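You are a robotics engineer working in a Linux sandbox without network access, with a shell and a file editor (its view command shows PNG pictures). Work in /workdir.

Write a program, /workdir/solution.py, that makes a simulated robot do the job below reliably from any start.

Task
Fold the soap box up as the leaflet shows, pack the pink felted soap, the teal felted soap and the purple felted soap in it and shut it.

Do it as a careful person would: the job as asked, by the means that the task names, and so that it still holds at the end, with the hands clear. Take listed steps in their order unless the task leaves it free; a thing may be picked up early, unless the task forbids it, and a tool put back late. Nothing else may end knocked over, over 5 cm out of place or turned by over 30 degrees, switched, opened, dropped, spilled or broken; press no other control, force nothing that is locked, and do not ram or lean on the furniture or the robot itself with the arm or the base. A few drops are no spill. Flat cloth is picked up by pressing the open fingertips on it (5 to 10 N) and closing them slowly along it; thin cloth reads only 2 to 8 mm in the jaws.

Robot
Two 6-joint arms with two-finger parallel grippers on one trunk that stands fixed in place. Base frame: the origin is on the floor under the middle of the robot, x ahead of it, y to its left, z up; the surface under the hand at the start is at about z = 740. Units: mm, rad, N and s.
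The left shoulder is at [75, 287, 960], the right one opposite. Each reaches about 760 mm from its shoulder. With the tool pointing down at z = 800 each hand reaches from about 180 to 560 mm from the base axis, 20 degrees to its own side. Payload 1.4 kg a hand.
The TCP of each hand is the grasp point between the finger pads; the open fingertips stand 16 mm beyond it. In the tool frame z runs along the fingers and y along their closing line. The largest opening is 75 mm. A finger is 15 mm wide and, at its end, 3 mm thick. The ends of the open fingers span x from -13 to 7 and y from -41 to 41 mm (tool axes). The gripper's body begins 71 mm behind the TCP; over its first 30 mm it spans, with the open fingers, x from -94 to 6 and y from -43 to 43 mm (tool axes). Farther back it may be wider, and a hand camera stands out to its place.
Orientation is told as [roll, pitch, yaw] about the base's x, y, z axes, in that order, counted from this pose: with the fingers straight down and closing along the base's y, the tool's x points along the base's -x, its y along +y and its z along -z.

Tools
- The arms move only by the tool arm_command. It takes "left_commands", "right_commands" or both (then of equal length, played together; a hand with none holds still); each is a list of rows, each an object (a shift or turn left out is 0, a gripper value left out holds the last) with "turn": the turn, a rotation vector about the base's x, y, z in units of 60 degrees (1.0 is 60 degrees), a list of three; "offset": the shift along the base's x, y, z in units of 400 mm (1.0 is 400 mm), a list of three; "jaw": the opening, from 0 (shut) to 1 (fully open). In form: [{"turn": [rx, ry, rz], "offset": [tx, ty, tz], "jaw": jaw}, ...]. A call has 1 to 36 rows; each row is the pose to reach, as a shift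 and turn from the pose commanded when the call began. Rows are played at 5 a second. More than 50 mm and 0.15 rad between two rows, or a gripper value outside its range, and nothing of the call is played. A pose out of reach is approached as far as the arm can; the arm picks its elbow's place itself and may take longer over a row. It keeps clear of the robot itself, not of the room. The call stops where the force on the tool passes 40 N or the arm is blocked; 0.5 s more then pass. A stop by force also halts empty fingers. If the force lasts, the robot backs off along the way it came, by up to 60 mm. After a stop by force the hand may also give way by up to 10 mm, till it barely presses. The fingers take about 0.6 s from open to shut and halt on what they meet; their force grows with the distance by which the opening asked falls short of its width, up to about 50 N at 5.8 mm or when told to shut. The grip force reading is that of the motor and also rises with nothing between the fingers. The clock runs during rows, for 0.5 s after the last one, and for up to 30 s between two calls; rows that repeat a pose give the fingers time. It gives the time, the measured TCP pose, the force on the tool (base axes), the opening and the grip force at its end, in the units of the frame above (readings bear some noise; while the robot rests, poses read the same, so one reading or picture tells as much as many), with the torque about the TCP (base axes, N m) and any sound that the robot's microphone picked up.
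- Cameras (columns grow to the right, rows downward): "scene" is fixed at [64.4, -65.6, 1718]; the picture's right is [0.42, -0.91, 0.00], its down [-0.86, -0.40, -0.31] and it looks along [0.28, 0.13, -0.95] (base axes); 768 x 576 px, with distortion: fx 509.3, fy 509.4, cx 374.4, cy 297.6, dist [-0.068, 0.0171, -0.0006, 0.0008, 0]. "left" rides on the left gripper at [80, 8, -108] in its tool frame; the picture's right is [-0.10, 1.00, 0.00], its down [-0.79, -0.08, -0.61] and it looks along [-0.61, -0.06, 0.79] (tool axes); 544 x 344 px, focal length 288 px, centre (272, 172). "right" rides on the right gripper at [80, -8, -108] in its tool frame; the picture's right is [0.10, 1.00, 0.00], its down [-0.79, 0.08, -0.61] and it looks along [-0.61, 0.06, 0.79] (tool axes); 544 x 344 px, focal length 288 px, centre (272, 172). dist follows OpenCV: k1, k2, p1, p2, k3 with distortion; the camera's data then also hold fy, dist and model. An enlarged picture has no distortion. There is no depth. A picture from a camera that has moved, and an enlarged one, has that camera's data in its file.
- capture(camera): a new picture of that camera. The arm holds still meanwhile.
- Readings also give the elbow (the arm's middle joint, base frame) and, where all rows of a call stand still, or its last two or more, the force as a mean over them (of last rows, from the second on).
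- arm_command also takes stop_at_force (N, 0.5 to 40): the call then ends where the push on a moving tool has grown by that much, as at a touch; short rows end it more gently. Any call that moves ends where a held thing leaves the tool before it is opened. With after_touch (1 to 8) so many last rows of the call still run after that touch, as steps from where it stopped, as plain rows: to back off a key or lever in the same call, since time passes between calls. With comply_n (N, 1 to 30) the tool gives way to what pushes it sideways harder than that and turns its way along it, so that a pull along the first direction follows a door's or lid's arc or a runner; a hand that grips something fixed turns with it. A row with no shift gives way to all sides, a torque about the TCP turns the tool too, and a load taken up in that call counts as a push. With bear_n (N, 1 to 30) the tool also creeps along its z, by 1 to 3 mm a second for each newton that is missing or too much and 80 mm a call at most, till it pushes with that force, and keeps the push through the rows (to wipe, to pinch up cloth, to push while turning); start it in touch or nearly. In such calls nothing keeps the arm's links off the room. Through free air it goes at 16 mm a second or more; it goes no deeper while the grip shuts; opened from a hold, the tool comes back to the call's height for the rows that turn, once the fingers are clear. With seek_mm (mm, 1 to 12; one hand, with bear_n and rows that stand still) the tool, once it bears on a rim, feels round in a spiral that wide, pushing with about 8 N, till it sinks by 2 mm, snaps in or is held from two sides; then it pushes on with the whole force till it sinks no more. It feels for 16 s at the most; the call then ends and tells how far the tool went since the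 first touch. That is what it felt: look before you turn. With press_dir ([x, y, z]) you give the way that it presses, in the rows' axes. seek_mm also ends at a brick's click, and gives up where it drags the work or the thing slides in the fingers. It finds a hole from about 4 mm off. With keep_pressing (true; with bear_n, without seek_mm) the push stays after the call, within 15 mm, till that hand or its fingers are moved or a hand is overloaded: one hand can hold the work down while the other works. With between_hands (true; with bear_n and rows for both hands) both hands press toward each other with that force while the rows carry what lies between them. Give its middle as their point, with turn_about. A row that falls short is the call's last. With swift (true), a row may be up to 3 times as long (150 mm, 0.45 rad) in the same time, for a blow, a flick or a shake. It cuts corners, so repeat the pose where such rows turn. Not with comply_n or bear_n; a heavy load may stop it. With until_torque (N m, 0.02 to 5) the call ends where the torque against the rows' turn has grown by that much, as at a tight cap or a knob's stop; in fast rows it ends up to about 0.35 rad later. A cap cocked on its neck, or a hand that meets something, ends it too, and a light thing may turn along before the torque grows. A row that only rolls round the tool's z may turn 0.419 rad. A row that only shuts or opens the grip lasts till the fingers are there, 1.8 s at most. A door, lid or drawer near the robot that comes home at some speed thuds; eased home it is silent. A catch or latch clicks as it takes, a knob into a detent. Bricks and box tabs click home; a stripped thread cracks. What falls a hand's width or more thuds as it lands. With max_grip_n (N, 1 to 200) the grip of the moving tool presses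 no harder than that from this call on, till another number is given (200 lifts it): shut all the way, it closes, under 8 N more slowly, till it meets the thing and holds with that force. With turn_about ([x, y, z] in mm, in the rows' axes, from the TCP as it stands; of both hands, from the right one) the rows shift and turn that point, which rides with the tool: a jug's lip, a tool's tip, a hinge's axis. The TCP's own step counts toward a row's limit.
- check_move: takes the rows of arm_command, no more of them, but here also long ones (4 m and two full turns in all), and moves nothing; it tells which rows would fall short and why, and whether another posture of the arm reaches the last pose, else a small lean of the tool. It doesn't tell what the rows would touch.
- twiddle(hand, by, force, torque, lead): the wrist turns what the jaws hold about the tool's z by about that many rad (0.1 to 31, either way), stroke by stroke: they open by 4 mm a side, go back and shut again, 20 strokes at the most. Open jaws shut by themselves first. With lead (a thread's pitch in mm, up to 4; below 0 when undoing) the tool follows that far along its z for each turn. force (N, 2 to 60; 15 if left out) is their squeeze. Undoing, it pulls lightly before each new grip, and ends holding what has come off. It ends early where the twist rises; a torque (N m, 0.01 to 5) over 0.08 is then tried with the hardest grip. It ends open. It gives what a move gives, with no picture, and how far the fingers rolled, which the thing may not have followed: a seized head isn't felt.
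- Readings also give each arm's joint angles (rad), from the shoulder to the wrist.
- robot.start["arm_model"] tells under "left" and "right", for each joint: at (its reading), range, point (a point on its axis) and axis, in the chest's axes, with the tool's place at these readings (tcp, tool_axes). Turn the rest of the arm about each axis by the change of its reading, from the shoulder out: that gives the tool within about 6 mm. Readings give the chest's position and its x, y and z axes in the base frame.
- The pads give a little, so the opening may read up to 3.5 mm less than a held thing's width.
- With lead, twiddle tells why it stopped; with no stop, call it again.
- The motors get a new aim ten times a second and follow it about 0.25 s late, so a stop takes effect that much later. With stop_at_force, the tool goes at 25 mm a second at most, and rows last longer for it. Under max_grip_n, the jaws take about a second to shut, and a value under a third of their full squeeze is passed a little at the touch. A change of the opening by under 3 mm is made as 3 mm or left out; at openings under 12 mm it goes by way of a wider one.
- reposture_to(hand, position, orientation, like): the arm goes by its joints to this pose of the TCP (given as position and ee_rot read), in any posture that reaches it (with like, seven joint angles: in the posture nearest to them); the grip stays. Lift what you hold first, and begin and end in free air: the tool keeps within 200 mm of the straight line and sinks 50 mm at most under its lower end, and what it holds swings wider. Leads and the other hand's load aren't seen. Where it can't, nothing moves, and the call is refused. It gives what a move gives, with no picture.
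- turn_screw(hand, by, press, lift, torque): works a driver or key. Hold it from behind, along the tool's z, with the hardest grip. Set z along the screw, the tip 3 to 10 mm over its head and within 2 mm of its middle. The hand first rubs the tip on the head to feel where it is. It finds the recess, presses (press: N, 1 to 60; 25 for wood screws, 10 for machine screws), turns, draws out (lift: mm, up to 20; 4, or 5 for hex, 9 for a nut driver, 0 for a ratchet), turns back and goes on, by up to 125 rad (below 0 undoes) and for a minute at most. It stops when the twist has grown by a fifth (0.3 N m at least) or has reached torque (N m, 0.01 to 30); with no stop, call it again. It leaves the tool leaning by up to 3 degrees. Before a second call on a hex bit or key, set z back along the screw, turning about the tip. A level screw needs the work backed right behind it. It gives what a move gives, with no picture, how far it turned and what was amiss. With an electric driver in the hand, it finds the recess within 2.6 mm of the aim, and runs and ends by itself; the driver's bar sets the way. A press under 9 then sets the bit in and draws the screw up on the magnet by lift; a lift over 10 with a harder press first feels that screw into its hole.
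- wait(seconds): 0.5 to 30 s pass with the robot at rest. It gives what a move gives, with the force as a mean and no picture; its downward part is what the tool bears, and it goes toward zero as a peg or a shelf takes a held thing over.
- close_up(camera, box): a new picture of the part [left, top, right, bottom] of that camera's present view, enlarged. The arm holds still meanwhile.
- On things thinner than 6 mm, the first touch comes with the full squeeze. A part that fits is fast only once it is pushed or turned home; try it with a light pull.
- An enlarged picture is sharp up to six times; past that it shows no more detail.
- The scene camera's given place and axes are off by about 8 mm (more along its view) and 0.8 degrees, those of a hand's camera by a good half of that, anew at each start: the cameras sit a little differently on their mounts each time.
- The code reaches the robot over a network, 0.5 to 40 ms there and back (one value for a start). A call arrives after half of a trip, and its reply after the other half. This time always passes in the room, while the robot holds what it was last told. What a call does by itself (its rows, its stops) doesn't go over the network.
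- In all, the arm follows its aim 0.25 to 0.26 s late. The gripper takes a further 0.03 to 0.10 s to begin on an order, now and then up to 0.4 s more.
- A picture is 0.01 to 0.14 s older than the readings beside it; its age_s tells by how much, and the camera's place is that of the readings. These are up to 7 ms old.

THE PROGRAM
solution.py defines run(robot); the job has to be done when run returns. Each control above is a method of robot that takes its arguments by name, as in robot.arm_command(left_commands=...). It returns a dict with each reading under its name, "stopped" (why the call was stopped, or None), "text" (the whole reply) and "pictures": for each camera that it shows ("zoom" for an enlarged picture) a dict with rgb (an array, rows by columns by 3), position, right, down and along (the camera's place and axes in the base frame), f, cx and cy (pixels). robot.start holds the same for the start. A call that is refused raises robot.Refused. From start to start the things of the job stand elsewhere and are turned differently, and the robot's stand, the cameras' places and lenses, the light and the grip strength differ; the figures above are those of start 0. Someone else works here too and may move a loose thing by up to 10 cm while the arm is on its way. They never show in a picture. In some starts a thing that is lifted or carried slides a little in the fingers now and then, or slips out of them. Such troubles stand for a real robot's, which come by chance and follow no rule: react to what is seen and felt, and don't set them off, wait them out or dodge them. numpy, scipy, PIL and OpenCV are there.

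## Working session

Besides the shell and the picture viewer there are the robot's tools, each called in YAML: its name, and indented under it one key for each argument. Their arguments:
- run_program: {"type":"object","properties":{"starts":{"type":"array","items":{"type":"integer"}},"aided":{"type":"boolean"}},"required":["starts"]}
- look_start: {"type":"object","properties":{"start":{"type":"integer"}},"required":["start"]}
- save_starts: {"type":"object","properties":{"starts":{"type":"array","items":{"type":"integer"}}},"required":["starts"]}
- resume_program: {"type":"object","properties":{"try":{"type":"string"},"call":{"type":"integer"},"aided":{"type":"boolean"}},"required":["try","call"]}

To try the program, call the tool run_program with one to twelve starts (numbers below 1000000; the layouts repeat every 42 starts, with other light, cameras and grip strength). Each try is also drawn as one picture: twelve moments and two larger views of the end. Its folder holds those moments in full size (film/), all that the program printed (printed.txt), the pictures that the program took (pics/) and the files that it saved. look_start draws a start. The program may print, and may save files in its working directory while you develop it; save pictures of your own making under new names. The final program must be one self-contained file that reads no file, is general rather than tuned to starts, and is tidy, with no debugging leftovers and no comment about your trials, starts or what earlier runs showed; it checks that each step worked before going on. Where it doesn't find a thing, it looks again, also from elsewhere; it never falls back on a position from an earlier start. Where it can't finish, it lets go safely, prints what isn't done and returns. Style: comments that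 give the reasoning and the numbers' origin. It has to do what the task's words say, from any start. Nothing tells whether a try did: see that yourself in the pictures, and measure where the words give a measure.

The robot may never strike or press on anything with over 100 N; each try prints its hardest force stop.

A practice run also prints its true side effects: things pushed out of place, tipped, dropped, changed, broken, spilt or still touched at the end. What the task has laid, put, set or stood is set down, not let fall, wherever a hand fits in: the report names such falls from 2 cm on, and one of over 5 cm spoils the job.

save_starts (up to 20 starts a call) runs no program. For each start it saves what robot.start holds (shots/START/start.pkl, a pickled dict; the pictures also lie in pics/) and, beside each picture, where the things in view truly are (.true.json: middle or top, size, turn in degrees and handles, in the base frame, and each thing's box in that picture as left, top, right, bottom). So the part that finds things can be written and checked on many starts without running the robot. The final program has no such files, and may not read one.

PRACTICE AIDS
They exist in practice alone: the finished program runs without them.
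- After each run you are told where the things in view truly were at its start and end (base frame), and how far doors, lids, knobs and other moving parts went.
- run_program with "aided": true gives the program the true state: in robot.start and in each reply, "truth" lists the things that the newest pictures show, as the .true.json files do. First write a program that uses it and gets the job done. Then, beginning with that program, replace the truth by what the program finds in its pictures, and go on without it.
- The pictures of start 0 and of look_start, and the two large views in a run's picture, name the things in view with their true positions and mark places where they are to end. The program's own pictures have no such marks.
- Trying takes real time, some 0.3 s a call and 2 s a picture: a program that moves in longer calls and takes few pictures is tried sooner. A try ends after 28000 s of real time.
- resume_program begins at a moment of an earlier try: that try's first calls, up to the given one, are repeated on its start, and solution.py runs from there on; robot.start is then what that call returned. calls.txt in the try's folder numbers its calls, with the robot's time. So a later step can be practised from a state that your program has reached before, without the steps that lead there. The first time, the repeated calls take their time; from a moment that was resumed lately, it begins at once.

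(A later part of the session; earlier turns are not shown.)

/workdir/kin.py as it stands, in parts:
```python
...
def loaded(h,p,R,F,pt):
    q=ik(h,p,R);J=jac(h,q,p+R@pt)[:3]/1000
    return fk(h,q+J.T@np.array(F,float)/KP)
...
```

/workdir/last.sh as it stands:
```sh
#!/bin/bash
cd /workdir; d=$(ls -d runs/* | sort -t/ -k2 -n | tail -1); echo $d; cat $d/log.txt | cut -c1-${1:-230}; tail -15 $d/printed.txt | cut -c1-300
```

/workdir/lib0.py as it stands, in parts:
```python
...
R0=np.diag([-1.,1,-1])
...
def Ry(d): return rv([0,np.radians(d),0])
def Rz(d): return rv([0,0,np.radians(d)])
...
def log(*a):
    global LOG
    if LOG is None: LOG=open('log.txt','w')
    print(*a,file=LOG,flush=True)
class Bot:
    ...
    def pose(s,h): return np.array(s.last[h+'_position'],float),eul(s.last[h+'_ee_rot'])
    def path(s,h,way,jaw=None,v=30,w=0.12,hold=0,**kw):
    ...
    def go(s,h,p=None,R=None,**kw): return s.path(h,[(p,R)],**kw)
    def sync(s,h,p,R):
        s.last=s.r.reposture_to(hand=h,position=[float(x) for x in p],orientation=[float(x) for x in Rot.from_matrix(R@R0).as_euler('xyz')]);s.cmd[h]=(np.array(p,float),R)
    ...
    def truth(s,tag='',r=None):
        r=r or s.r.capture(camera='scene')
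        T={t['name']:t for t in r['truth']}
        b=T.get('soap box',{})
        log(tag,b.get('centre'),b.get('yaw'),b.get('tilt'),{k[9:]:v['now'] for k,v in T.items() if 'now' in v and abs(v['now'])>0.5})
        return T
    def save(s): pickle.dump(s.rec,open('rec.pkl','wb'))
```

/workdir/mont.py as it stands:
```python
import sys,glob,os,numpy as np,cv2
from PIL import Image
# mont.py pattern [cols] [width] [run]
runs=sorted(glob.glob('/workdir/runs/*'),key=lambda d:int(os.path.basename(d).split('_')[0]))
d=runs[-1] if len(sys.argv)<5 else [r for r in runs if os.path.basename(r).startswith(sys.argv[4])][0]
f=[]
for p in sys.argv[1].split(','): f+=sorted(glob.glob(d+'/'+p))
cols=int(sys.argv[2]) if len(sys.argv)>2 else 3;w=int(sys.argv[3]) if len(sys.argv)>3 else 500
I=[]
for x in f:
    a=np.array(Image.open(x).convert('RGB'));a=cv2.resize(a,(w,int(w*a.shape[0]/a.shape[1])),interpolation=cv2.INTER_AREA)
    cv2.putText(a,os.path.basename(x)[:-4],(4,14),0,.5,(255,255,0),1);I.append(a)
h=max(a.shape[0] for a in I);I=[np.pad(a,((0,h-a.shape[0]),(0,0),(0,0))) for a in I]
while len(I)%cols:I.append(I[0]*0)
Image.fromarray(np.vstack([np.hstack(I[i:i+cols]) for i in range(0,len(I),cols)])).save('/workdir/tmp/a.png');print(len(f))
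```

```bash
cd /workdir
cat > e7.py <<'E'
import sys;sys.path.insert(0,'/workdir')
from lib0 import *;from kin import *
def run(robot):
    b=Bot(robot)
    T={t['name']:t for t in robot.start['truth']};c=np.array(T['soap box']['centre']);c[2]=740;B=Rz(T['soap box']['yaw'])
    W=lambda u,v,z:c+B@np.array([u,v,z])
    Rt=lambda t:B@Ry(-t)@Rz(-90)@R0
    def P(u,z,t,pt,F=(0,0,0),v=0): return loaded('left',W(u,v,z)-Rt(t)@pt,Rt(t),B@F,np.array(pt))
    def tip(pt):
        p,R=b.pose('left');return B.T@(p+R@pt-c)
    def tilt():
        z=B.T@b.pose('left')[1][:,2];return np.degrees(np.arctan2(z[0],-z[2]))
    O=[0,-38,16];I=[0,38,16]
    b.sync('right',[330,-300,950],R0)
    b.sync('left',*P(-133,60,7,O))
    b.path('left',[P(-133,15,7,O),P(-133,0,7,O,(0,0,-4))],v=5);xo=tip(O);log(xo,tilt())
    b.path('left',[P(-133,20,7,O),P(-58,20,-5,I),P(-58,3,-5,I,(0,0,-4))],v=5);xi=tip(I);log(xi,tilt())
    t0=np.degrees((xi[2]-xo[2])/76);log('t0',t0);z=xi[2]
    b.path('left',[P(-60,15,t0,I),P(-60,z,t0,I),P(-60,z,t0+1,I,(0,0,-18))],v=5);log(tip(I),tip(O),tilt());robot.capture(camera='left')
    u,v,z=tip(I)
    b.go('left',jaw=50/75,max_grip_n=8,hold=8);w=b.last['left_gripper_width'];I=[0,w/2,16];O=[0,-w/2,16];log(w,tip(I),tip(O),tilt());b.truth();robot.capture(camera='left')
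    for t in (-4,-8,-13,-19,-26,-33,-40):
        b.go('left',*P(u,z,t0+t,I,(0,0,-18),v),v=4,w=.02,jaw=40/75);w=b.last['left_gripper_width'];I=[0,w/2,16];O=[0,-w/2,16];log(t,w,tip(I),tip(O),tilt());b.truth();robot.capture(camera='left')
    b.go('left',jaw=1,hold=3);b.truth('open')
    b.go('left',*P(u,60,0,I));b.truth('up')
    b.save()
E
cp e7.py solution.py
```

```text
(no output)
```

run_program:
  starts: [14]
  aided: true

```text
start 14: the program crashed; ended at 32 s after 27 calls; force stops 1, the hardest at 40 N; side effects: none; picture: runs/015_start14/film.png
truly, at the start (base frame, mm): soap box middle [487.0, 94.0, 741.0], turned -12.0 degrees; pink felted soap middle [407.0, -402.0, 755.0], turned 6.0 degrees; soap box inside top [488.0, 96.0, 743.0], turned -12.0 degrees; teal felted soap middle [398.0, -317.0, 755.0], turned 6.0 degrees; purple felted soap middle [390.0, -232.0, 755.0], turned 6.0 degrees; soap tray middle [398.0, -317.0, 746.0], turned 6.0 degrees; soap box left front ear middle [356.0, 8.0, 741.0], turned to -0.0 degrees (shut 90.0, open 0.0); soap box left side middle [380.0, 118.0, 741.0], turned to 0.0 degrees (shut 90.0, open 0.0); soap box inner wall middle [452.0, -66.0, 741.0], turned to 0.0 degrees (shut 90.0, open 0.0); soap box wall top middle [458.0, -40.0, 741.0], turned to -0.0 degrees (shut 90.0, open 0.0); soap box left back ear middle [404.0, 225.0, 741.0], turned to 0.0 degrees (shut 90.0, open 0.0); soap box front wall middle [463.0, -14.0, 741.0], turned to -0.0 degrees (shut 90.0, open 0.0); soap box back wall middle [511.0, 202.0, 741.0], turned to -0.0 degrees (shut 90.0, open 0.0); soap box right front ear middle [570.0, -39.0, 741.0], turned to -0.0 degrees (shut 90.0, open 0.0); soap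 box left lid wing middle [436.0, 329.0, 741.0], turned to 0.0 degrees (shut 90.0, open 0.0); soap box right side middle [595.0, 70.0, 741.0], turned to 0.0 degrees (shut 90.0, open 0.0)
truly, at the end (base frame, mm): soap box middle [511.0, 82.0, 742.0], turned -10.0 degrees; pink felted soap middle [407.0, -402.0, 755.0], turned 6.0 degrees; soap box inside top [512.0, 84.0, 743.0], turned -10.0 degrees; teal felted soap middle [398.0, -317.0, 755.0], turned 6.0 degrees; purple felted soap middle [390.0, -232.0, 755.0], turned 6.0 degrees; soap box left side middle [403.0, 101.0, 742.0], turned to 0.7 degrees (shut 90.0, open 0.0); soap box left back ear middle [422.0, 209.0, 742.0], turned to 0.0 degrees (shut 90.0, open 0.0); soap box left front ear middle [384.0, -10.0, 742.0], turned to 0.1 degrees (shut 90.0, open 0.0); soap box back wall middle [530.0, 191.0, 742.0], turned to 0.0 degrees (shut 90.0, open 0.0); soap box front wall middle [493.0, -26.0, 742.0], turned to 0.2 degrees (shut 90.0, open 0.0); soap box wall top middle [488.0, -53.0, 742.0], turned to 0.0 degrees (shut 90.0, open 0.0); soap box inner wall middle [484.0, -79.0, 742.0], turned to -0.0 degrees (shut 90.0, open 0.0); soap box right side middle [620.0, 64.0, 742.0], turned to 0.1 degrees (shut 90.0, open 0.0); soap box left lid wing middle [450.0, 315.0, 742.0], turned to 0.0 degrees (shut 90.0, open 0.0); soap tray middle [398.0, -317.0, 746.0], turned 6.0 degrees; soap box right back ear middle [638.0, 172.0, 742.0], turned to 0.8 degrees (shut 90.0, open 0.0)
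truly, parts that move: soap box left front ear turns from 90 (shut) to 0 (open) degrees: -0 at the start, -0 to 0.1 on the way, 0.1 at the end; soap box left side turns from 90 (shut) to 0 (open) degrees: 0 at the start, 0 to 0.7 on the way, 0.7 at the end; soap box inner wall turns from 90 (shut) to 0 (open) degrees: 0 at the start, 0 to 0 on the way, -0 at the end; soap box wall top turns from 90 (shut) to 0 (open) degrees: -0 at the start, -0 to -0 on the way, 0 at the end; soap box left back ear turns from 90 (shut) to 0 (open) degrees: 0 at the start, 0 to 0 on the way, 0 at the end; soap box front wall turns from 90 (shut) to 0 (open) degrees: -0 at the start, -0 to 0.2 on the way, 0.2 at the end; soap box back wall turns from 90 (shut) to 0 (open) degrees: -0 at the start, -0 to -0 on the way, 0 at the end; soap box right front ear turns from 90 (shut) to 0 (open) degrees: -0 at the start, -0 to -0 on the way, -0 at the end
Traceback (most recent call last):
  File "solution.py", line 23, in run
    b.go('left',*P(u,z,t0+t,I,(0,0,-18),v),v=4,w=.02,jaw=40/75);w=b.last['left_gripper_width'];I=[0,w/2,16];O=[0,-w/2,16];log(t,w,tip(I),tip(O),tilt());b.truth();robot.capture(camera='left')
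                 ~^^^^^^^^^^^^^^^^^^^^^^^^
  File "solution.py", line 8, in P
    def P(u,z,t,pt,F=(0,0,0),v=0): return loaded('left',W(u,v,z)-Rt(t)@pt,Rt(t),B@F,np.array(pt))
                                          ~~~~~~^^^^^^^^^^^^^^^^^^^^^^^^^^^^^^^^^^^^^^^^^^^^^^^^^
  File "/workdir/kin.py", line 57, in loaded
    q=ik(h,p,R);J=jac(h,q,p+R@pt)[:3]/1000
                  ~~~^^^^^^^^^^^^
  File "/workdir/kin.py", line 51, in jac
    F=frames(h,q);s=SG[h];p=F[5][0] if pt is None else pt
  File "/workdir/kin.py", line 10, in frames
    s=SG[h];d=q-REF
              ~^~~~
TypeError: unsupported operand type(s) for -: 'NoneType' and 'float'
```

```bash
cd /workdir; ./last.sh; python3 mont.py 'pics/00[1-9]*_left.png,pics/0[1-9]*_left.png' 5 280
```

```text
runs/015_start14
[-134.8   -2.5    1.3] 6.934186379329425
[-61.4  -2.2   5.2] -5.327322930477847
t0 2.947479680120021
[-65.6  -0.4   3.4] [-141.6   -0.4    0. ] 2.5784096183684344
69.0 [-66.9  -0.5   3.5] [-135.8   -0.6   -0.2] 3.0940779738075337
 [487.0, 94.0, 741.0] -12.0 0 {}
-4 44.6 [-71.8  -0.5   3.2] [-116.4   -0.6    3. ] 0.28610718052906436
 [485.0, 94.0, 741.0] -13.0 0 {'left side': 0.7}
-8 41.2 [-70.3  -0.3   2.3] [-111.4   -0.3    5.9] -4.983806665615944
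 [485.0, 94.0, 741.0] -13.0 0 {'left side': 0.7}
-13 41.2 [-70.   -0.2   1.7] [-110.4   -0.2    9.3] -10.599634169527336
 [485.0, 94.0, 741.0] -13.0 0 {'left side': 0.7}
-19 40.9 [-69.8   0.4   1.2] [-109.1    0.4   12.6] -16.21342923389137
 [485.0, 94.0, 741.0] -13.0 0 {'left side': 0.7}
-26 40.6 [-69.6   1.    0.7] [-106.9    1.    16.7] -23.203951377538743
 [485.0, 94.0, 741.0] -13.0 0 {'left side': 0.7}
  TEXT ['stopped in row 5 (left hand): the force on the tool passed its limit at 40 N (the readings are from after the stop); the commanded pose is now the measured one']
STOP stopped in row 5 (left hand): the force on the tool passed its limit at 40 N (the readings are from after the stop); the commanded pose is now the measured one 
-33 38.3 [-51.   -3.6   5.1] [-86.3  -5.5  19.8] -22.534163949547604
 [511.0, 82.0, 742.0] -10.0 0 {'left side': 0.7, 'right back ear': 0.8}
  File "solution.py", line 23, in run
    b.go('left',*P(u,z,t0+t,I,(0,0,-18),v),v=4,w=.02,jaw=40/75);w=b.last['left_gripper_width'];I=[0,w/2,16];O=[0,-w/2,16];log(t,w,tip(I),tip(O),tilt());b.truth();robot.capture(camera='left')
                 ~^^^^^^^^^^^^^^^^^^^^^^^^
  File "solution.py", line 8, in P
    def P(u,z,t,pt,F=(0,0,0),v=0): return loaded('left',W(u,v,z)-Rt(t)@pt,Rt(t),B@F,np.array(pt))
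                                          ~~~~~~^^^^^^^^^^^^^^^^^^^^^^^^^^^^^^^^^^^^^^^^^^^^^^^^^
  File "/workdir/kin.py", line 57, in loaded
    q=ik(h,p,R);J=jac(h,q,p+R@pt)[:3]/1000
                  ~~~^^^^^^^^^^^^
  File "/workdir/kin.py", line 51, in jac
    F=frames(h,q);s=SG[h];p=F[5][0] if pt is None else pt
  File "/workdir/kin.py", line 10, in frames
    s=SG[h];d=q-REF
              ~^~~~
TypeError: unsupported operand type(s) for -: 'NoneType' and 'float'
8
```

View /workdir/tmp/a.png

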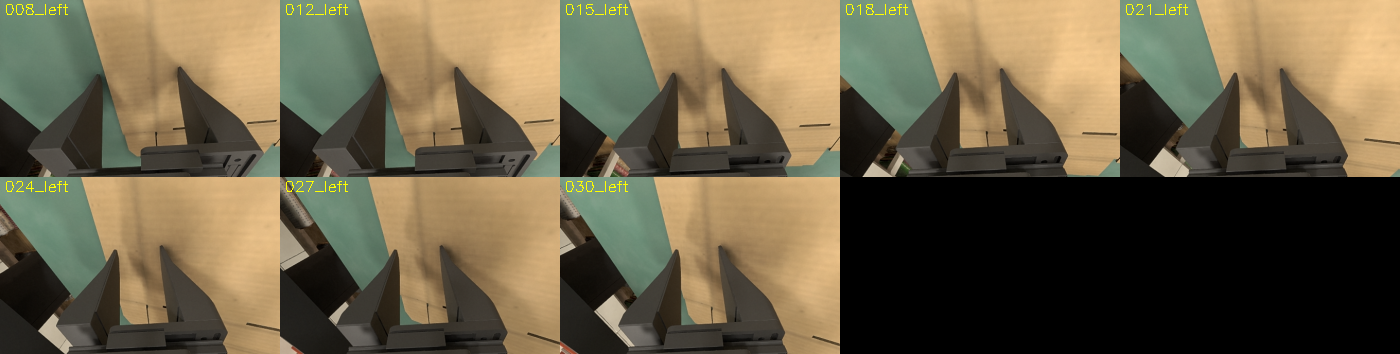

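```bash
cd /workdir; ls; cat lib0.py; cat kin.py
```

```text
__pycache__
e1.py
e2.py
e3.py
e4.py
e5.py
e6.py
e7.py
k0.py
k1.py
k2.py
k3.py
k4.py
kin.py
last.sh
lib0.py
mont.py
pics
runs
shots
solution.py
start0
tmp
util.py
import numpy as np, cv2, pickle
from scipy.spatial.transform import Rotation as Rot
np.set_printoptions(precision=1,suppress=True,linewidth=200)
R0=np.diag([-1.,1,-1])
def rv(v): return Rot.from_rotvec(v).as_matrix()
def lg(R): return Rot.from_matrix(R).as_rotvec()
def Rx(d): return rv([np.radians(d),0,0])
def Ry(d): return rv([0,np.radians(d),0])
def Rz(d): return rv([0,0,np.radians(d)])
def eul(e): return Rot.from_euler('xyz',e).as_matrix()@R0
LOG=None
def log(*a):
    global LOG
    if LOG is None: LOG=open('log.txt','w')
    print(*a,file=LOG,flush=True)
class Bot:
    def __init__(s,robot):
        s.r=robot;s.last=robot.start;s.rec=[]
        s.cmd={h:s.pose(h) for h in('left','right')}
    def pose(s,h): return np.array(s.last[h+'_position'],float),eul(s.last[h+'_ee_rot'])
    def path(s,h,way,jaw=None,v=30,w=0.12,hold=0,**kw):
        P=[];p0,Q=s.cmd[h]
        for p,R in way:
            p=p0 if p is None else np.array(p,float);R=Q if R is None else R
            d=p-p0;t=lg(R@Q.T)
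            n=int(max(1,np.ceil(np.linalg.norm(d)/v),np.ceil(np.linalg.norm(t)/w)))
            P+=[(p0+d*f,rv(t*f)@Q) for f in np.arange(1,n+1)/n];p0,Q=p,R
        P+=[P[-1]]*hold
        while P:
            c,P=P[:36],P[36:];p0,Q=s.cmd[h]
            rows=[dict(offset=list((p-p0)/400),turn=list(lg(R@Q.T)/(np.pi/3)),**({} if jaw is None else {'jaw':jaw})) for p,R in c]
            s.last=s.r.arm_command(**{h+'_commands':rows},**kw);s.cmd[h]=c[-1]
            s.rec.append((dict(s.cmd),{k:v for k,v in s.last.items() if k not in('pictures',)}))
            x=[l for l in s.last['text'].split('\n') if not l.startswith(('left_','right_','chest','t:','stops so far','left joints allow','right joints allow'))]
            if x: log('  TEXT',x)
            if s.last['stopped']: log('STOP',s.last['stopped'],'');s.cmd={k:s.pose(k) for k in s.cmd};break
        return s.last
    def go(s,h,p=None,R=None,**kw): return s.path(h,[(p,R)],**kw)
    def sync(s,h,p,R):
        s.last=s.r.reposture_to(hand=h,position=[float(x) for x in p],orientation=[float(x) for x in Rot.from_matrix(R@R0).as_euler('xyz')]);s.cmd[h]=(np.array(p,float),R)
    def rep(s,h,tag=''):
        p,R=s.pose(h);c,C=s.cmd[h]
        log(tag,h,'p',p,'err',p-c,'rot',np.degrees(lg(R@C.T)),'F',np.array(s.last[h+'_contact_force']),'q',np.degrees(s.last[h+'_joint angles']).round()[[0,1,3,4,5,6]],'w',s.last[h+'_gripper_width'])
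    def zoom(s,X,half,cam='scene'):
        p=s.r.start['pictures']['scene'];d=np.array(X)-p['position'];z=d@p['along']
        x,y=p['cx']+p['f']*(d@p['right'])/z,p['cy']+p['f']*(d@p['down'])/z;h=half*p['f']/z
        return s.r.close_up(camera=cam,box=[int(x-h*4/3),int(y-h),int(x+h*4/3),int(y+h)])
    def truth(s,tag='',r=None):
        r=r or s.r.capture(camera='scene')
        T={t['name']:t for t in r['truth']}
        b=T.get('soap box',{})
        log(tag,b.get('centre'),b.get('yaw'),b.get('tilt'),{k[9:]:v['now'] for k,v in T.items() if 'now' in v and abs(v['now'])>0.5})
        return T
    def save(s): pickle.dump(s.rec,open('rec.pkl','wb'))
import numpy as np
from lib0 import rv,lg,Rx,Ry,Rz,R0
SG={'left':-1,'right':1}
LO=np.array([-2.583,-1.536,0.035,-1.536,0.035,-2.059]);HI=np.array([3.019,2.059,3.054,1.536,3.107,2.059])
REF=np.array([0,0,np.pi/2,np.pi/2,np.pi/2,0])
def ax(k,a):
    c,s=np.cos(a),np.sin(a)
    return np.array([[[1,0,0],[0,c,-s],[0,s,c]],[[c,0,s],[0,1,0],[-s,0,c]],[[c,-s,0],[s,c,0],[0,0,1]]][k])
def frames(h,q):
    s=SG[h];d=q-REF
    R1=ax(2,s*d[0]);p1=np.array([60,-300.*s,960])
    R2=R1@ax(1,d[1]);p2=p1+R1@[20,0,0]
    R3=R2@ax(1,d[2]);p3=p2+R2@[0,0,264]
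    R4=R3@ax(1,d[3]);p4=p3+R3@[245,0,60]
    R5=R4@ax(0,-s*d[4]);p5=p4+R4@[0,0,-74]
    R6=R5@ax(2,-s*d[5])@R0;p6=p5+R6@[44,0,166.3]
    return [(p1,R1),(p2,R2),(p3,R3),(p4,R4),(p5,R5),(p6,R6)]
def fk(h,q): return frames(h,q)[5]
def ik(h,p,R):
    s=SG[h];W=p-R@[44,0,166.3]-[60,-300.*s,960]
    a=np.arctan2(W[1],W[0]);Q=ax(2,-a)@R@R0   # = Ry(pitch) Rx(b) Rz(c)
    b=np.arcsin(np.clip(-Q[1,2],-1,1));pitch=np.arctan2(Q[0,2],Q[2,2]);c=np.arctan2(Q[1,0],Q[1,1])
    x=np.hypot(W[0],W[1])-20+74*np.sin(pitch);z=W[2]+74*np.cos(pitch);D=np.hypot(x,z);L=np.hypot(245,60)
    k=(264**2+D*D-L*L)/(2*264*D)
    if abs(k)>1: return None
    q2=np.arctan2(x,z)-np.arccos(k)
    f=np.arctan2(x-264*np.sin(q2),z-264*np.cos(q2))-np.arctan2(245,60)
    return REF+[s*a,q2,f-q2,pitch-f,-s*b,-s*c]
def margin(q): return -1 if q is None else min((q-LO).min(),(HI-q).min())
def seg(a,b,r,n): return [np.r_[np.array(a)+(np.array(b)-np.array(a))*t,r] for t in np.linspace(0,1,n)]
def spheres(h,q,w=0):
    F=frames(h,q);y=w/2
    L={1:seg([0,0,0],[0,0,264],42,6),
       2:seg([0,0,0],[50,0,60],48,2)+seg([60,0,60],[215,0,60],36,5),
       3:seg([0,0,0],[35,0,0],44,2)+seg([62,0,-40],[80,0,-76],42,2),
       4:seg([0,0,0],[0,0,-60],38,3),
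       5:seg([-20,0,-115],[80,-8*SG[h],-108],10,6)+[[90,-8*SG[h],-120,22]]}
    for x in(-12,-44,-78):
        L[5]+=seg([x,-28,-82],[x,28,-82],21,3)
        for k in(-1,1): L[5]+=[[x,k*(y+10),-62,19]]
    for k in(-1,1):
        L[5]+=[[-3,k*(y+1),8,8],[-5,k*(y+3),-10,11],[-8,k*(y+6),-32,15],[-32,k*(y+6),-35,16]]
    L[5]+=[[-80,0,-110,20]]
    out=[]
    for i,l in L.items():
        l=np.array(l,float);out.append(np.c_[l[:,:3]@F[i][1].T+F[i][0],l[:,3]])
    return np.vstack(out)
def gap(A,B): return (np.linalg.norm(A[:,None,:3]-B[None,:,:3],axis=2)-A[:,None,3]-B[None,:,3]).min()
def qof(d,h): return np.array(d[h+'_joint angles'])[[0,1,3,4,5,6]]
def jac(h,q,pt=None):
    F=frames(h,q);s=SG[h];p=F[5][0] if pt is None else pt
    A=[F[0][1][:,2]*s,F[1][1][:,1],F[2][1][:,1],F[3][1][:,1],-s*F[4][1][:,0],-s*F[4][1][:,2]]
    O=[F[0][0],F[1][0],F[2][0],F[3][0],F[4][0],F[4][0]]
    return np.array([np.r_[np.cross(a,p-o),a] for a,o in zip(A,O)]).T
KP=np.array([80,80,80,10,10,10.])
def loaded(h,p,R,F,pt):
    q=ik(h,p,R);J=jac(h,q,p+R@pt)[:3]/1000
    return fk(h,q+J.T@np.array(F,float)/KP)
SD=np.radians([.25,.9,.6,.4,.3,.25])
def felt(b,h,pt):
    q=qof(b.last,h);p,R=fk(h,q);J=jac(h,q,p+R@pt)[:3]/1000;x=ik(h,*b.cmd[h])-q
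    return np.linalg.lstsq(J.T/KP[:,None]/SD[:,None],x/SD,rcond=None)[0]
```

```bash
cd /workdir; cat e7.py; cat util.py; cat last.sh; cat mont.py; ls runs; ls start0/pics
```

```text
import sys;sys.path.insert(0,'/workdir')
from lib0 import *;from kin import *
def run(robot):
    b=Bot(robot)
    T={t['name']:t for t in robot.start['truth']};c=np.array(T['soap box']['centre']);c[2]=740;B=Rz(T['soap box']['yaw'])
    W=lambda u,v,z:c+B@np.array([u,v,z])
    Rt=lambda t:B@Ry(-t)@Rz(-90)@R0
    def P(u,z,t,pt,F=(0,0,0),v=0): return loaded('left',W(u,v,z)-Rt(t)@pt,Rt(t),B@F,np.array(pt))
    def tip(pt):
        p,R=b.pose('left');return B.T@(p+R@pt-c)
    def tilt():
        z=B.T@b.pose('left')[1][:,2];return np.degrees(np.arctan2(z[0],-z[2]))
    O=[0,-38,16];I=[0,38,16]
    b.sync('right',[330,-300,950],R0)
    b.sync('left',*P(-133,60,7,O))
    b.path('left',[P(-133,15,7,O),P(-133,0,7,O,(0,0,-4))],v=5);xo=tip(O);log(xo,tilt())
    b.path('left',[P(-133,20,7,O),P(-58,20,-5,I),P(-58,3,-5,I,(0,0,-4))],v=5);xi=tip(I);log(xi,tilt())
    t0=np.degrees((xi[2]-xo[2])/76);log('t0',t0);z=xi[2]
    b.path('left',[P(-60,15,t0,I),P(-60,z,t0,I),P(-60,z,t0+1,I,(0,0,-18))],v=5);log(tip(I),tip(O),tilt());robot.capture(camera='left')
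    u,v,z=tip(I)
    b.go('left',jaw=50/75,max_grip_n=8,hold=8);w=b.last['left_gripper_width'];I=[0,w/2,16];O=[0,-w/2,16];log(w,tip(I),tip(O),tilt());b.truth();robot.capture(camera='left')
    for t in (-4,-8,-13,-19,-26,-33,-40):
        b.go('left',*P(u,z,t0+t,I,(0,0,-18),v),v=4,w=.02,jaw=40/75);w=b.last['left_gripper_width'];I=[0,w/2,16];O=[0,-w/2,16];log(t,w,tip(I),tip(O),tilt());b.truth();robot.capture(camera='left')
    b.go('left',jaw=1,hold=3);b.truth('open')
    b.go('left',*P(u,60,0,I));b.truth('up')
    b.save()
import json,numpy as np,cv2,glob,pickle
from PIL import Image
def loadpic(path):
    d=json.load(open(path.replace('.png','.json')))
    d={k:(np.array(v) if isinstance(v,list) else v) for k,v in d.items()}
    d['rgb']=np.array(Image.open(path).convert('RGB'));return d
def proj(p,X):
    X=np.asarray(X,float)-p['position']
    z=X@p['along'];x=X@p['right']/z;y=X@p['down']/z
    if 'dist' in p:
        k1,k2,p1,p2,k3=p['dist'];r=x*x+y*y;g=1+k1*r+k2*r*r+k3*r**3
        x,y=x*g+2*p1*x*y+p2*(r+2*x*x),y*g+p1*(r+2*y*y)+2*p2*x*y
    return np.stack([p['cx']+p['f']*x,p['cy']+p.get('fy',p['f'])*y],-1)
def rectify(p,c,yaw,ur,vr,s,z=743):
    u=np.arange(ur[0],ur[1],1/s);v=np.arange(vr[0],vr[1],1/s)
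    V,U=np.meshgrid(v,u);a=np.radians(yaw)
    X=np.stack([c[0]+U*np.cos(a)-V*np.sin(a),c[1]+U*np.sin(a)+V*np.cos(a),U*0+z],-1)
    q=proj(p,X).astype(np.float32)
    return cv2.remap(p['rgb'],q[...,0],q[...,1],cv2.INTER_CUBIC)
#!/bin/bash
cd /workdir; d=$(ls -d runs/* | sort -t/ -k2 -n | tail -1); echo $d; cat $d/log.txt | cut -c1-${1:-230}; tail -15 $d/printed.txt | cut -c1-300
import sys,glob,os,numpy as np,cv2
from PIL import Image
# mont.py pattern [cols] [width] [run]
runs=sorted(glob.glob('/workdir/runs/*'),key=lambda d:int(os.path.basename(d).split('_')[0]))
d=runs[-1] if len(sys.argv)<5 else [r for r in runs if os.path.basename(r).startswith(sys.argv[4])][0]
f=[]
for p in sys.argv[1].split(','): f+=sorted(glob.glob(d+'/'+p))
cols=int(sys.argv[2]) if len(sys.argv)>2 else 3;w=int(sys.argv[3]) if len(sys.argv)>3 else 500
I=[]
for x in f:
    a=np.array(Image.open(x).convert('RGB'));a=cv2.resize(a,(w,int(w*a.shape[0]/a.shape[1])),interpolation=cv2.INTER_AREA)
    cv2.putText(a,os.path.basename(x)[:-4],(4,14),0,.5,(255,255,0),1);I.append(a)
h=max(a.shape[0] for a in I);I=[np.pad(a,((0,h-a.shape[0]),(0,0),(0,0))) for a in I]
while len(I)%cols:I.append(I[0]*0)
Image.fromarray(np.vstack([np.hstack(I[i:i+cols]) for i in range(0,len(I),cols)])).save('/workdir/tmp/a.png');print(len(f))
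004_start11
005_start11
006_start12
007_start12
008_start14
009_start14
010_start14
011_start14
012_start27
013_start27
014_start14
015_start14
000_left.json
000_left.png
000_right.json
000_right.png
000_scene.json
000_scene.png
```

View /workdir/start0/pics/000_scene.png

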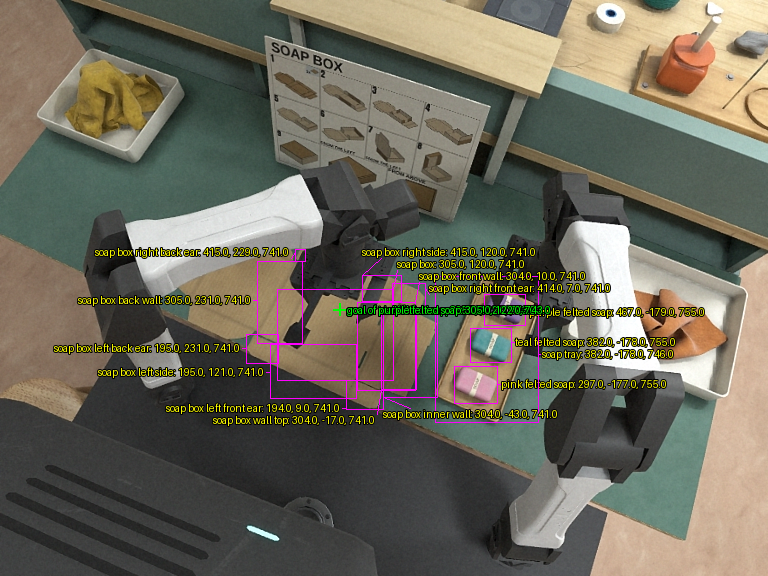

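```bash
cd /workdir; ls pics tmp shots/14 shots/14/pics; cat shots/14/pics/*scene.true.json | python3 -c "
import json,sys
d=json.load(sys.stdin)
for t in (d if isinstance(d,list) else d.get('things',d)): print(t)
" | cut -c1-420
```

```text
pics:

shots/14:
pics
start.pkl

shots/14/pics:
000_left.json
000_left.png
000_left.true.json
000_right.json
000_right.png
000_right.true.json
000_scene.json
000_scene.png
000_scene.true.json

tmp:
a.png
b.png
m0.png
m6.png
{'name': 'soap box', 'centre': [487.0, 94.0, 741.0], 'size': [173.0, 173.0, 3.0], 'yaw': -12.0, 'tilt': 0, 'foot_top_z': [740.0, 743.0], 'box': [288, 276, 457, 388]}
{'name': 'pink felted soap', 'centre': [407.0, -402.0, 755.0], 'size': [74.0, 48.0, 23.0], 'yaw': 6.0, 'tilt': 0, 'foot_top_z': [744.0, 767.0], 'box': [544, 184, 573, 202]}
{'name': 'soap box inside', 'top': [488.0, 96.0, 743.0], 'size': [146.0, 136.0], 'yaw': -12.0}
{'name': 'teal felted soap', 'centre': [398.0, -317.0, 755.0], 'size': [74.0, 48.0, 23.0], 'yaw': 6.0, 'tilt': 0, 'foot_top_z': [744.0, 767.0], 'box': [540, 201, 562, 225]}
{'name': 'purple felted soap', 'centre': [390.0, -232.0, 755.0], 'size': [74.0, 48.0, 23.0], 'yaw': 6.0, 'tilt': 0, 'foot_top_z': [744.0, 767.0], 'box': [500, 220, 548, 250]}
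{'name': 'soap tray', 'centre': [398.0, -317.0, 746.0], 'size': [130.0, 270.0, 12.0], 'yaw': 6.0, 'tilt': 0, 'foot_top_z': [740.0, 752.0], 'box': [479, 182, 590, 265]}
{'name': 'soap box left front ear', 'centre': [356.0, 8.0, 741.0], 'handles': [[360.0, -16.0, 741.0]], 'moves': 'turns', 'axis': [-0.98, 0.22, 0.0], 'pivot': [361.0, 37.0, 741.0], 'now': -0.0, 'shut_open': [90.0, 0.0], 'box': [457, 310, 500, 342]}
{'name': 'soap box left side', 'centre': [380.0, 118.0, 741.0], 'moves': 'turns', 'axis': [0.22, 0.98, 0.0], 'pivot': [403.0, 113.0, 741.0], 'now': 0.0, 'shut_open': [90.0, 0.0], 'box': [374, 328, 481, 406]}
{'name': 'soap box inner wall', 'centre': [452.0, -66.0, 741.0], 'handles': [[449.0, -80.0, 741.0]], 'moves': 'turns', 'axis': [-0.98, 0.22, 0.0], 'pivot': [457.0, -43.0, 741.0], 'now': 0.0, 'shut_open': [90.0, 0.0], 'box': [398, 252, 494, 310]}
{'name': 'soap box wall top', 'centre': [458.0, -40.0, 741.0], 'moves': 'turns', 'axis': [-0.98, 0.22, 0.0], 'pivot': [458.0, -36.0, 741.0], 'now': -0.0, 'shut_open': [90.0, 0.0], 'box': [394, 263, 478, 311]}
{'name': 'soap box left back ear', 'centre': [404.0, 225.0, 741.0], 'handles': [[417.0, 242.0, 741.0]], 'moves': 'turns', 'axis': [0.98, -0.22, 0.0], 'pivot': [397.0, 199.0, 741.0], 'now': 0.0, 'shut_open': [90.0, 0.0], 'box': [346, 388, 398, 424]}
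{'name': 'soap box front wall', 'centre': [463.0, -14.0, 741.0], 'moves': 'turns', 'axis': [-0.98, 0.22, 0.0], 'pivot': [469.0, 10.0, 741.0], 'now': -0.0, 'shut_open': [90.0, 0.0], 'box': [373, 264, 478, 328]}
{'name': 'soap box back wall', 'centre': [511.0, 202.0, 741.0], 'moves': 'turns', 'axis': [0.98, -0.22, 0.0], 'pivot': [506.0, 179.0, 741.0], 'now': -0.0, 'shut_open': [90.0, 0.0], 'box': [262, 328, 373, 408]}
{'name': 'soap box right front ear', 'centre': [570.0, -39.0, 741.0], 'handles': [[561.0, -61.0, 741.0]], 'moves': 'turns', 'axis': [-0.98, 0.22, 0.0], 'pivot': [577.0, -11.0, 741.0], 'now': -0.0, 'shut_open': [90.0, 0.0], 'box': [352, 253, 395, 277]}
{'name': 'soap box left lid wing', 'centre': [436.0, 329.0, 741.0], 'handles': [[426.0, 342.0, 741.0]], 'moves': 'turns', 'axis': [0.22, 0.98, 0.0], 'pivot': [454.0, 322.0, 741.0], 'now': 0.0, 'shut_open': [90.0, 0.0], 'box': [246, 408, 345, 489]}
{'name': 'soap box right side', 'centre': [595.0, 70.0, 741.0], 'moves': 'turns', 'axis': [-0.22, -0.98, 0.0], 'pivot': [572.0, 75.0, 741.0], 'now': 0.0, 'shut_open': [90.0, 0.0], 'box': [270, 265, 371, 327]}
```

```bash
cd /workdir; cat > lay.py <<'E'
import json,glob,numpy as np
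def truth(s):
    T={}
    for f in glob.glob(f'/workdir/shots/{s}/pics/*.true.json'):
        d=json.load(open(f))
        for t in (d if isinstance(d,list) else d.get('things',d)): T[t['name']]=t
    return T
if __name__=='__main__':
  names=set()
  for s in range(42):
    T=truth(s);names|=set(T)
    g=lambda n:(T[n]['centre'][:2],T[n].get('yaw')) if n in T else None
    f=lambda x:'   ?          ' if x is None else '%4d %4d %4d'%(*x[0],x[1])
    print(s,'|',f(g('soap box')),'|',f(g('soap tray')),'|',[ (k,f(g(k))) for k in T if 'soap' not in k])
  print(names)
E
python3 lay.py; cat k4.py | head -40
```

```text
0 |  305  120    0 |  382 -178  -91 | []
1 |  519  224   12 |  492 -188 -173 | []
2 |  417  170   13 |  349 -188  177 | []
3 |  380  135   21 |  308 -279   13 | []
4 |  302   13  -21 |  386 -264  -83 | []
5 |  396  147  -29 |    ?           | []
6 |  403  215   20 |  431 -108  -68 | []
7 |  487  129   32 |    ?           | []
8 |  384   -4   -4 |    ?           | []
9 |  351  162   -2 |  448 -131 -104 | []
10 |  384  286   -6 |  361  -46  -82 | []
11 |  545   94   29 |  492 -277   11 | []
12 |  430   87    3 |  365 -247    0 | []
13 |  420  207    7 |    ?           | []
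14 |  487   94  -12 |  398 -317    6 | []
15 |  345  225  -24 |    ?           | []
16 |  538  225   16 |    ?           | [('napkin basket', ' 670 -410  -90')]
17 |  477  161    7 |  594 -145   87 | []
18 |  376  223    6 |    ?           | [('leaflet', ' 601  267  -90')]
19 |  413  176   -7 |  411 -172  161 | []
20 |  387   31   33 |  335 -252  -95 | []
21 |  307  229   -4 |  314 -170 -172 | []
22 |  472  132   21 |  409 -266  161 | []
23 |  373   82   27 |  273 -284  174 | []
24 |  389  152   15 |  265 -165  159 | [('leaflet', ' 600  202  -84')]
25 |  388  188   -5 |    ?           | []
26 |  326  199  -13 |    ?           | []
27 |  475   64   13 |    ?           | []
28 |  393   34    3 |    ?           | []
29 |  406   71    9 |    ?           | []
30 |  346   91    2 |  343 -200  -97 | []
31 |  363  178  -10 |    ?           | [('napkin basket', ' 570 -460  -90')]
32 |  350  131    1 |  398 -144   86 | [('napkin basket', ' 520 -410  -90')]
33 |  429   10  -19 |    ?           | []
34 |  384  141    9 |  330 -239 -165 | []
35 |  421   87   14 |  351 -204   60 | []
36 |  423  169   26 |  405 -201  172 | []
37 |  422  200    9 |    ?           | [('leaflet', ' 650  205  -91')]
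38 |  407  160   40 |  385 -136 -100 | []
39 |  448  188    7 |  469 -126  -99 | []
40 |  418  165   11 |    ?           | []
41 |  467  166    2 |  542 -155  -85 | []
{'soap box right side', 'leaflet', 'soap tray', 'soap box inside', 'soap box inner wall', 'soap box left front ear', 'soap box right front ear', 'soap box left lid wing', 'teal felted soap', 'soap box lid', 'soap box', 'purple felted soap', 'soap box left back ear', 'napkin basket', 'soap box wall top', 'soap box left side', 'soap box right back ear', 'soap box lid flap', 'pink felted soap', 'soap box front wall', 'soap box back wall'}
from util import *
ims=[]
for s in range(42):
    d=pickle.load(open(f'shots/{s}/start.pkl','rb'));p=d['pictures']['scene']
    im=rectify(p,[0,0],0,(50,900),(-600,700),0.22,740)[::-1,::-1].copy()
    for x in range(100,900,100): cv2.line(im,(0,int((900-x)*.22)),(6,int((900-x)*.22)),(255,255,0),1)
    cv2.putText(im,str(s),(8,14),0,.5,(255,255,255),1);ims.append(im)
Image.fromarray(np.vstack([np.hstack(ims[i:i+6]) for i in range(0,42,6)])).save('tmp/a.png')
```

```bash
cd /workdir; python3 k4.py; ls runs/004_start11/pics | head -20
```

```text
000_left.json
000_left.png
000_right.json
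000_right.png
000_scene.json
000_scene.png
001_zoom.json
001_zoom.png
002_zoom.json
002_zoom.png
003_zoom.json
003_zoom.png
004_zoom.json
004_zoom.png
005_zoom.json
005_zoom.png
006_zoom.json
006_zoom.png
007_zoom.json
007_zoom.png
```

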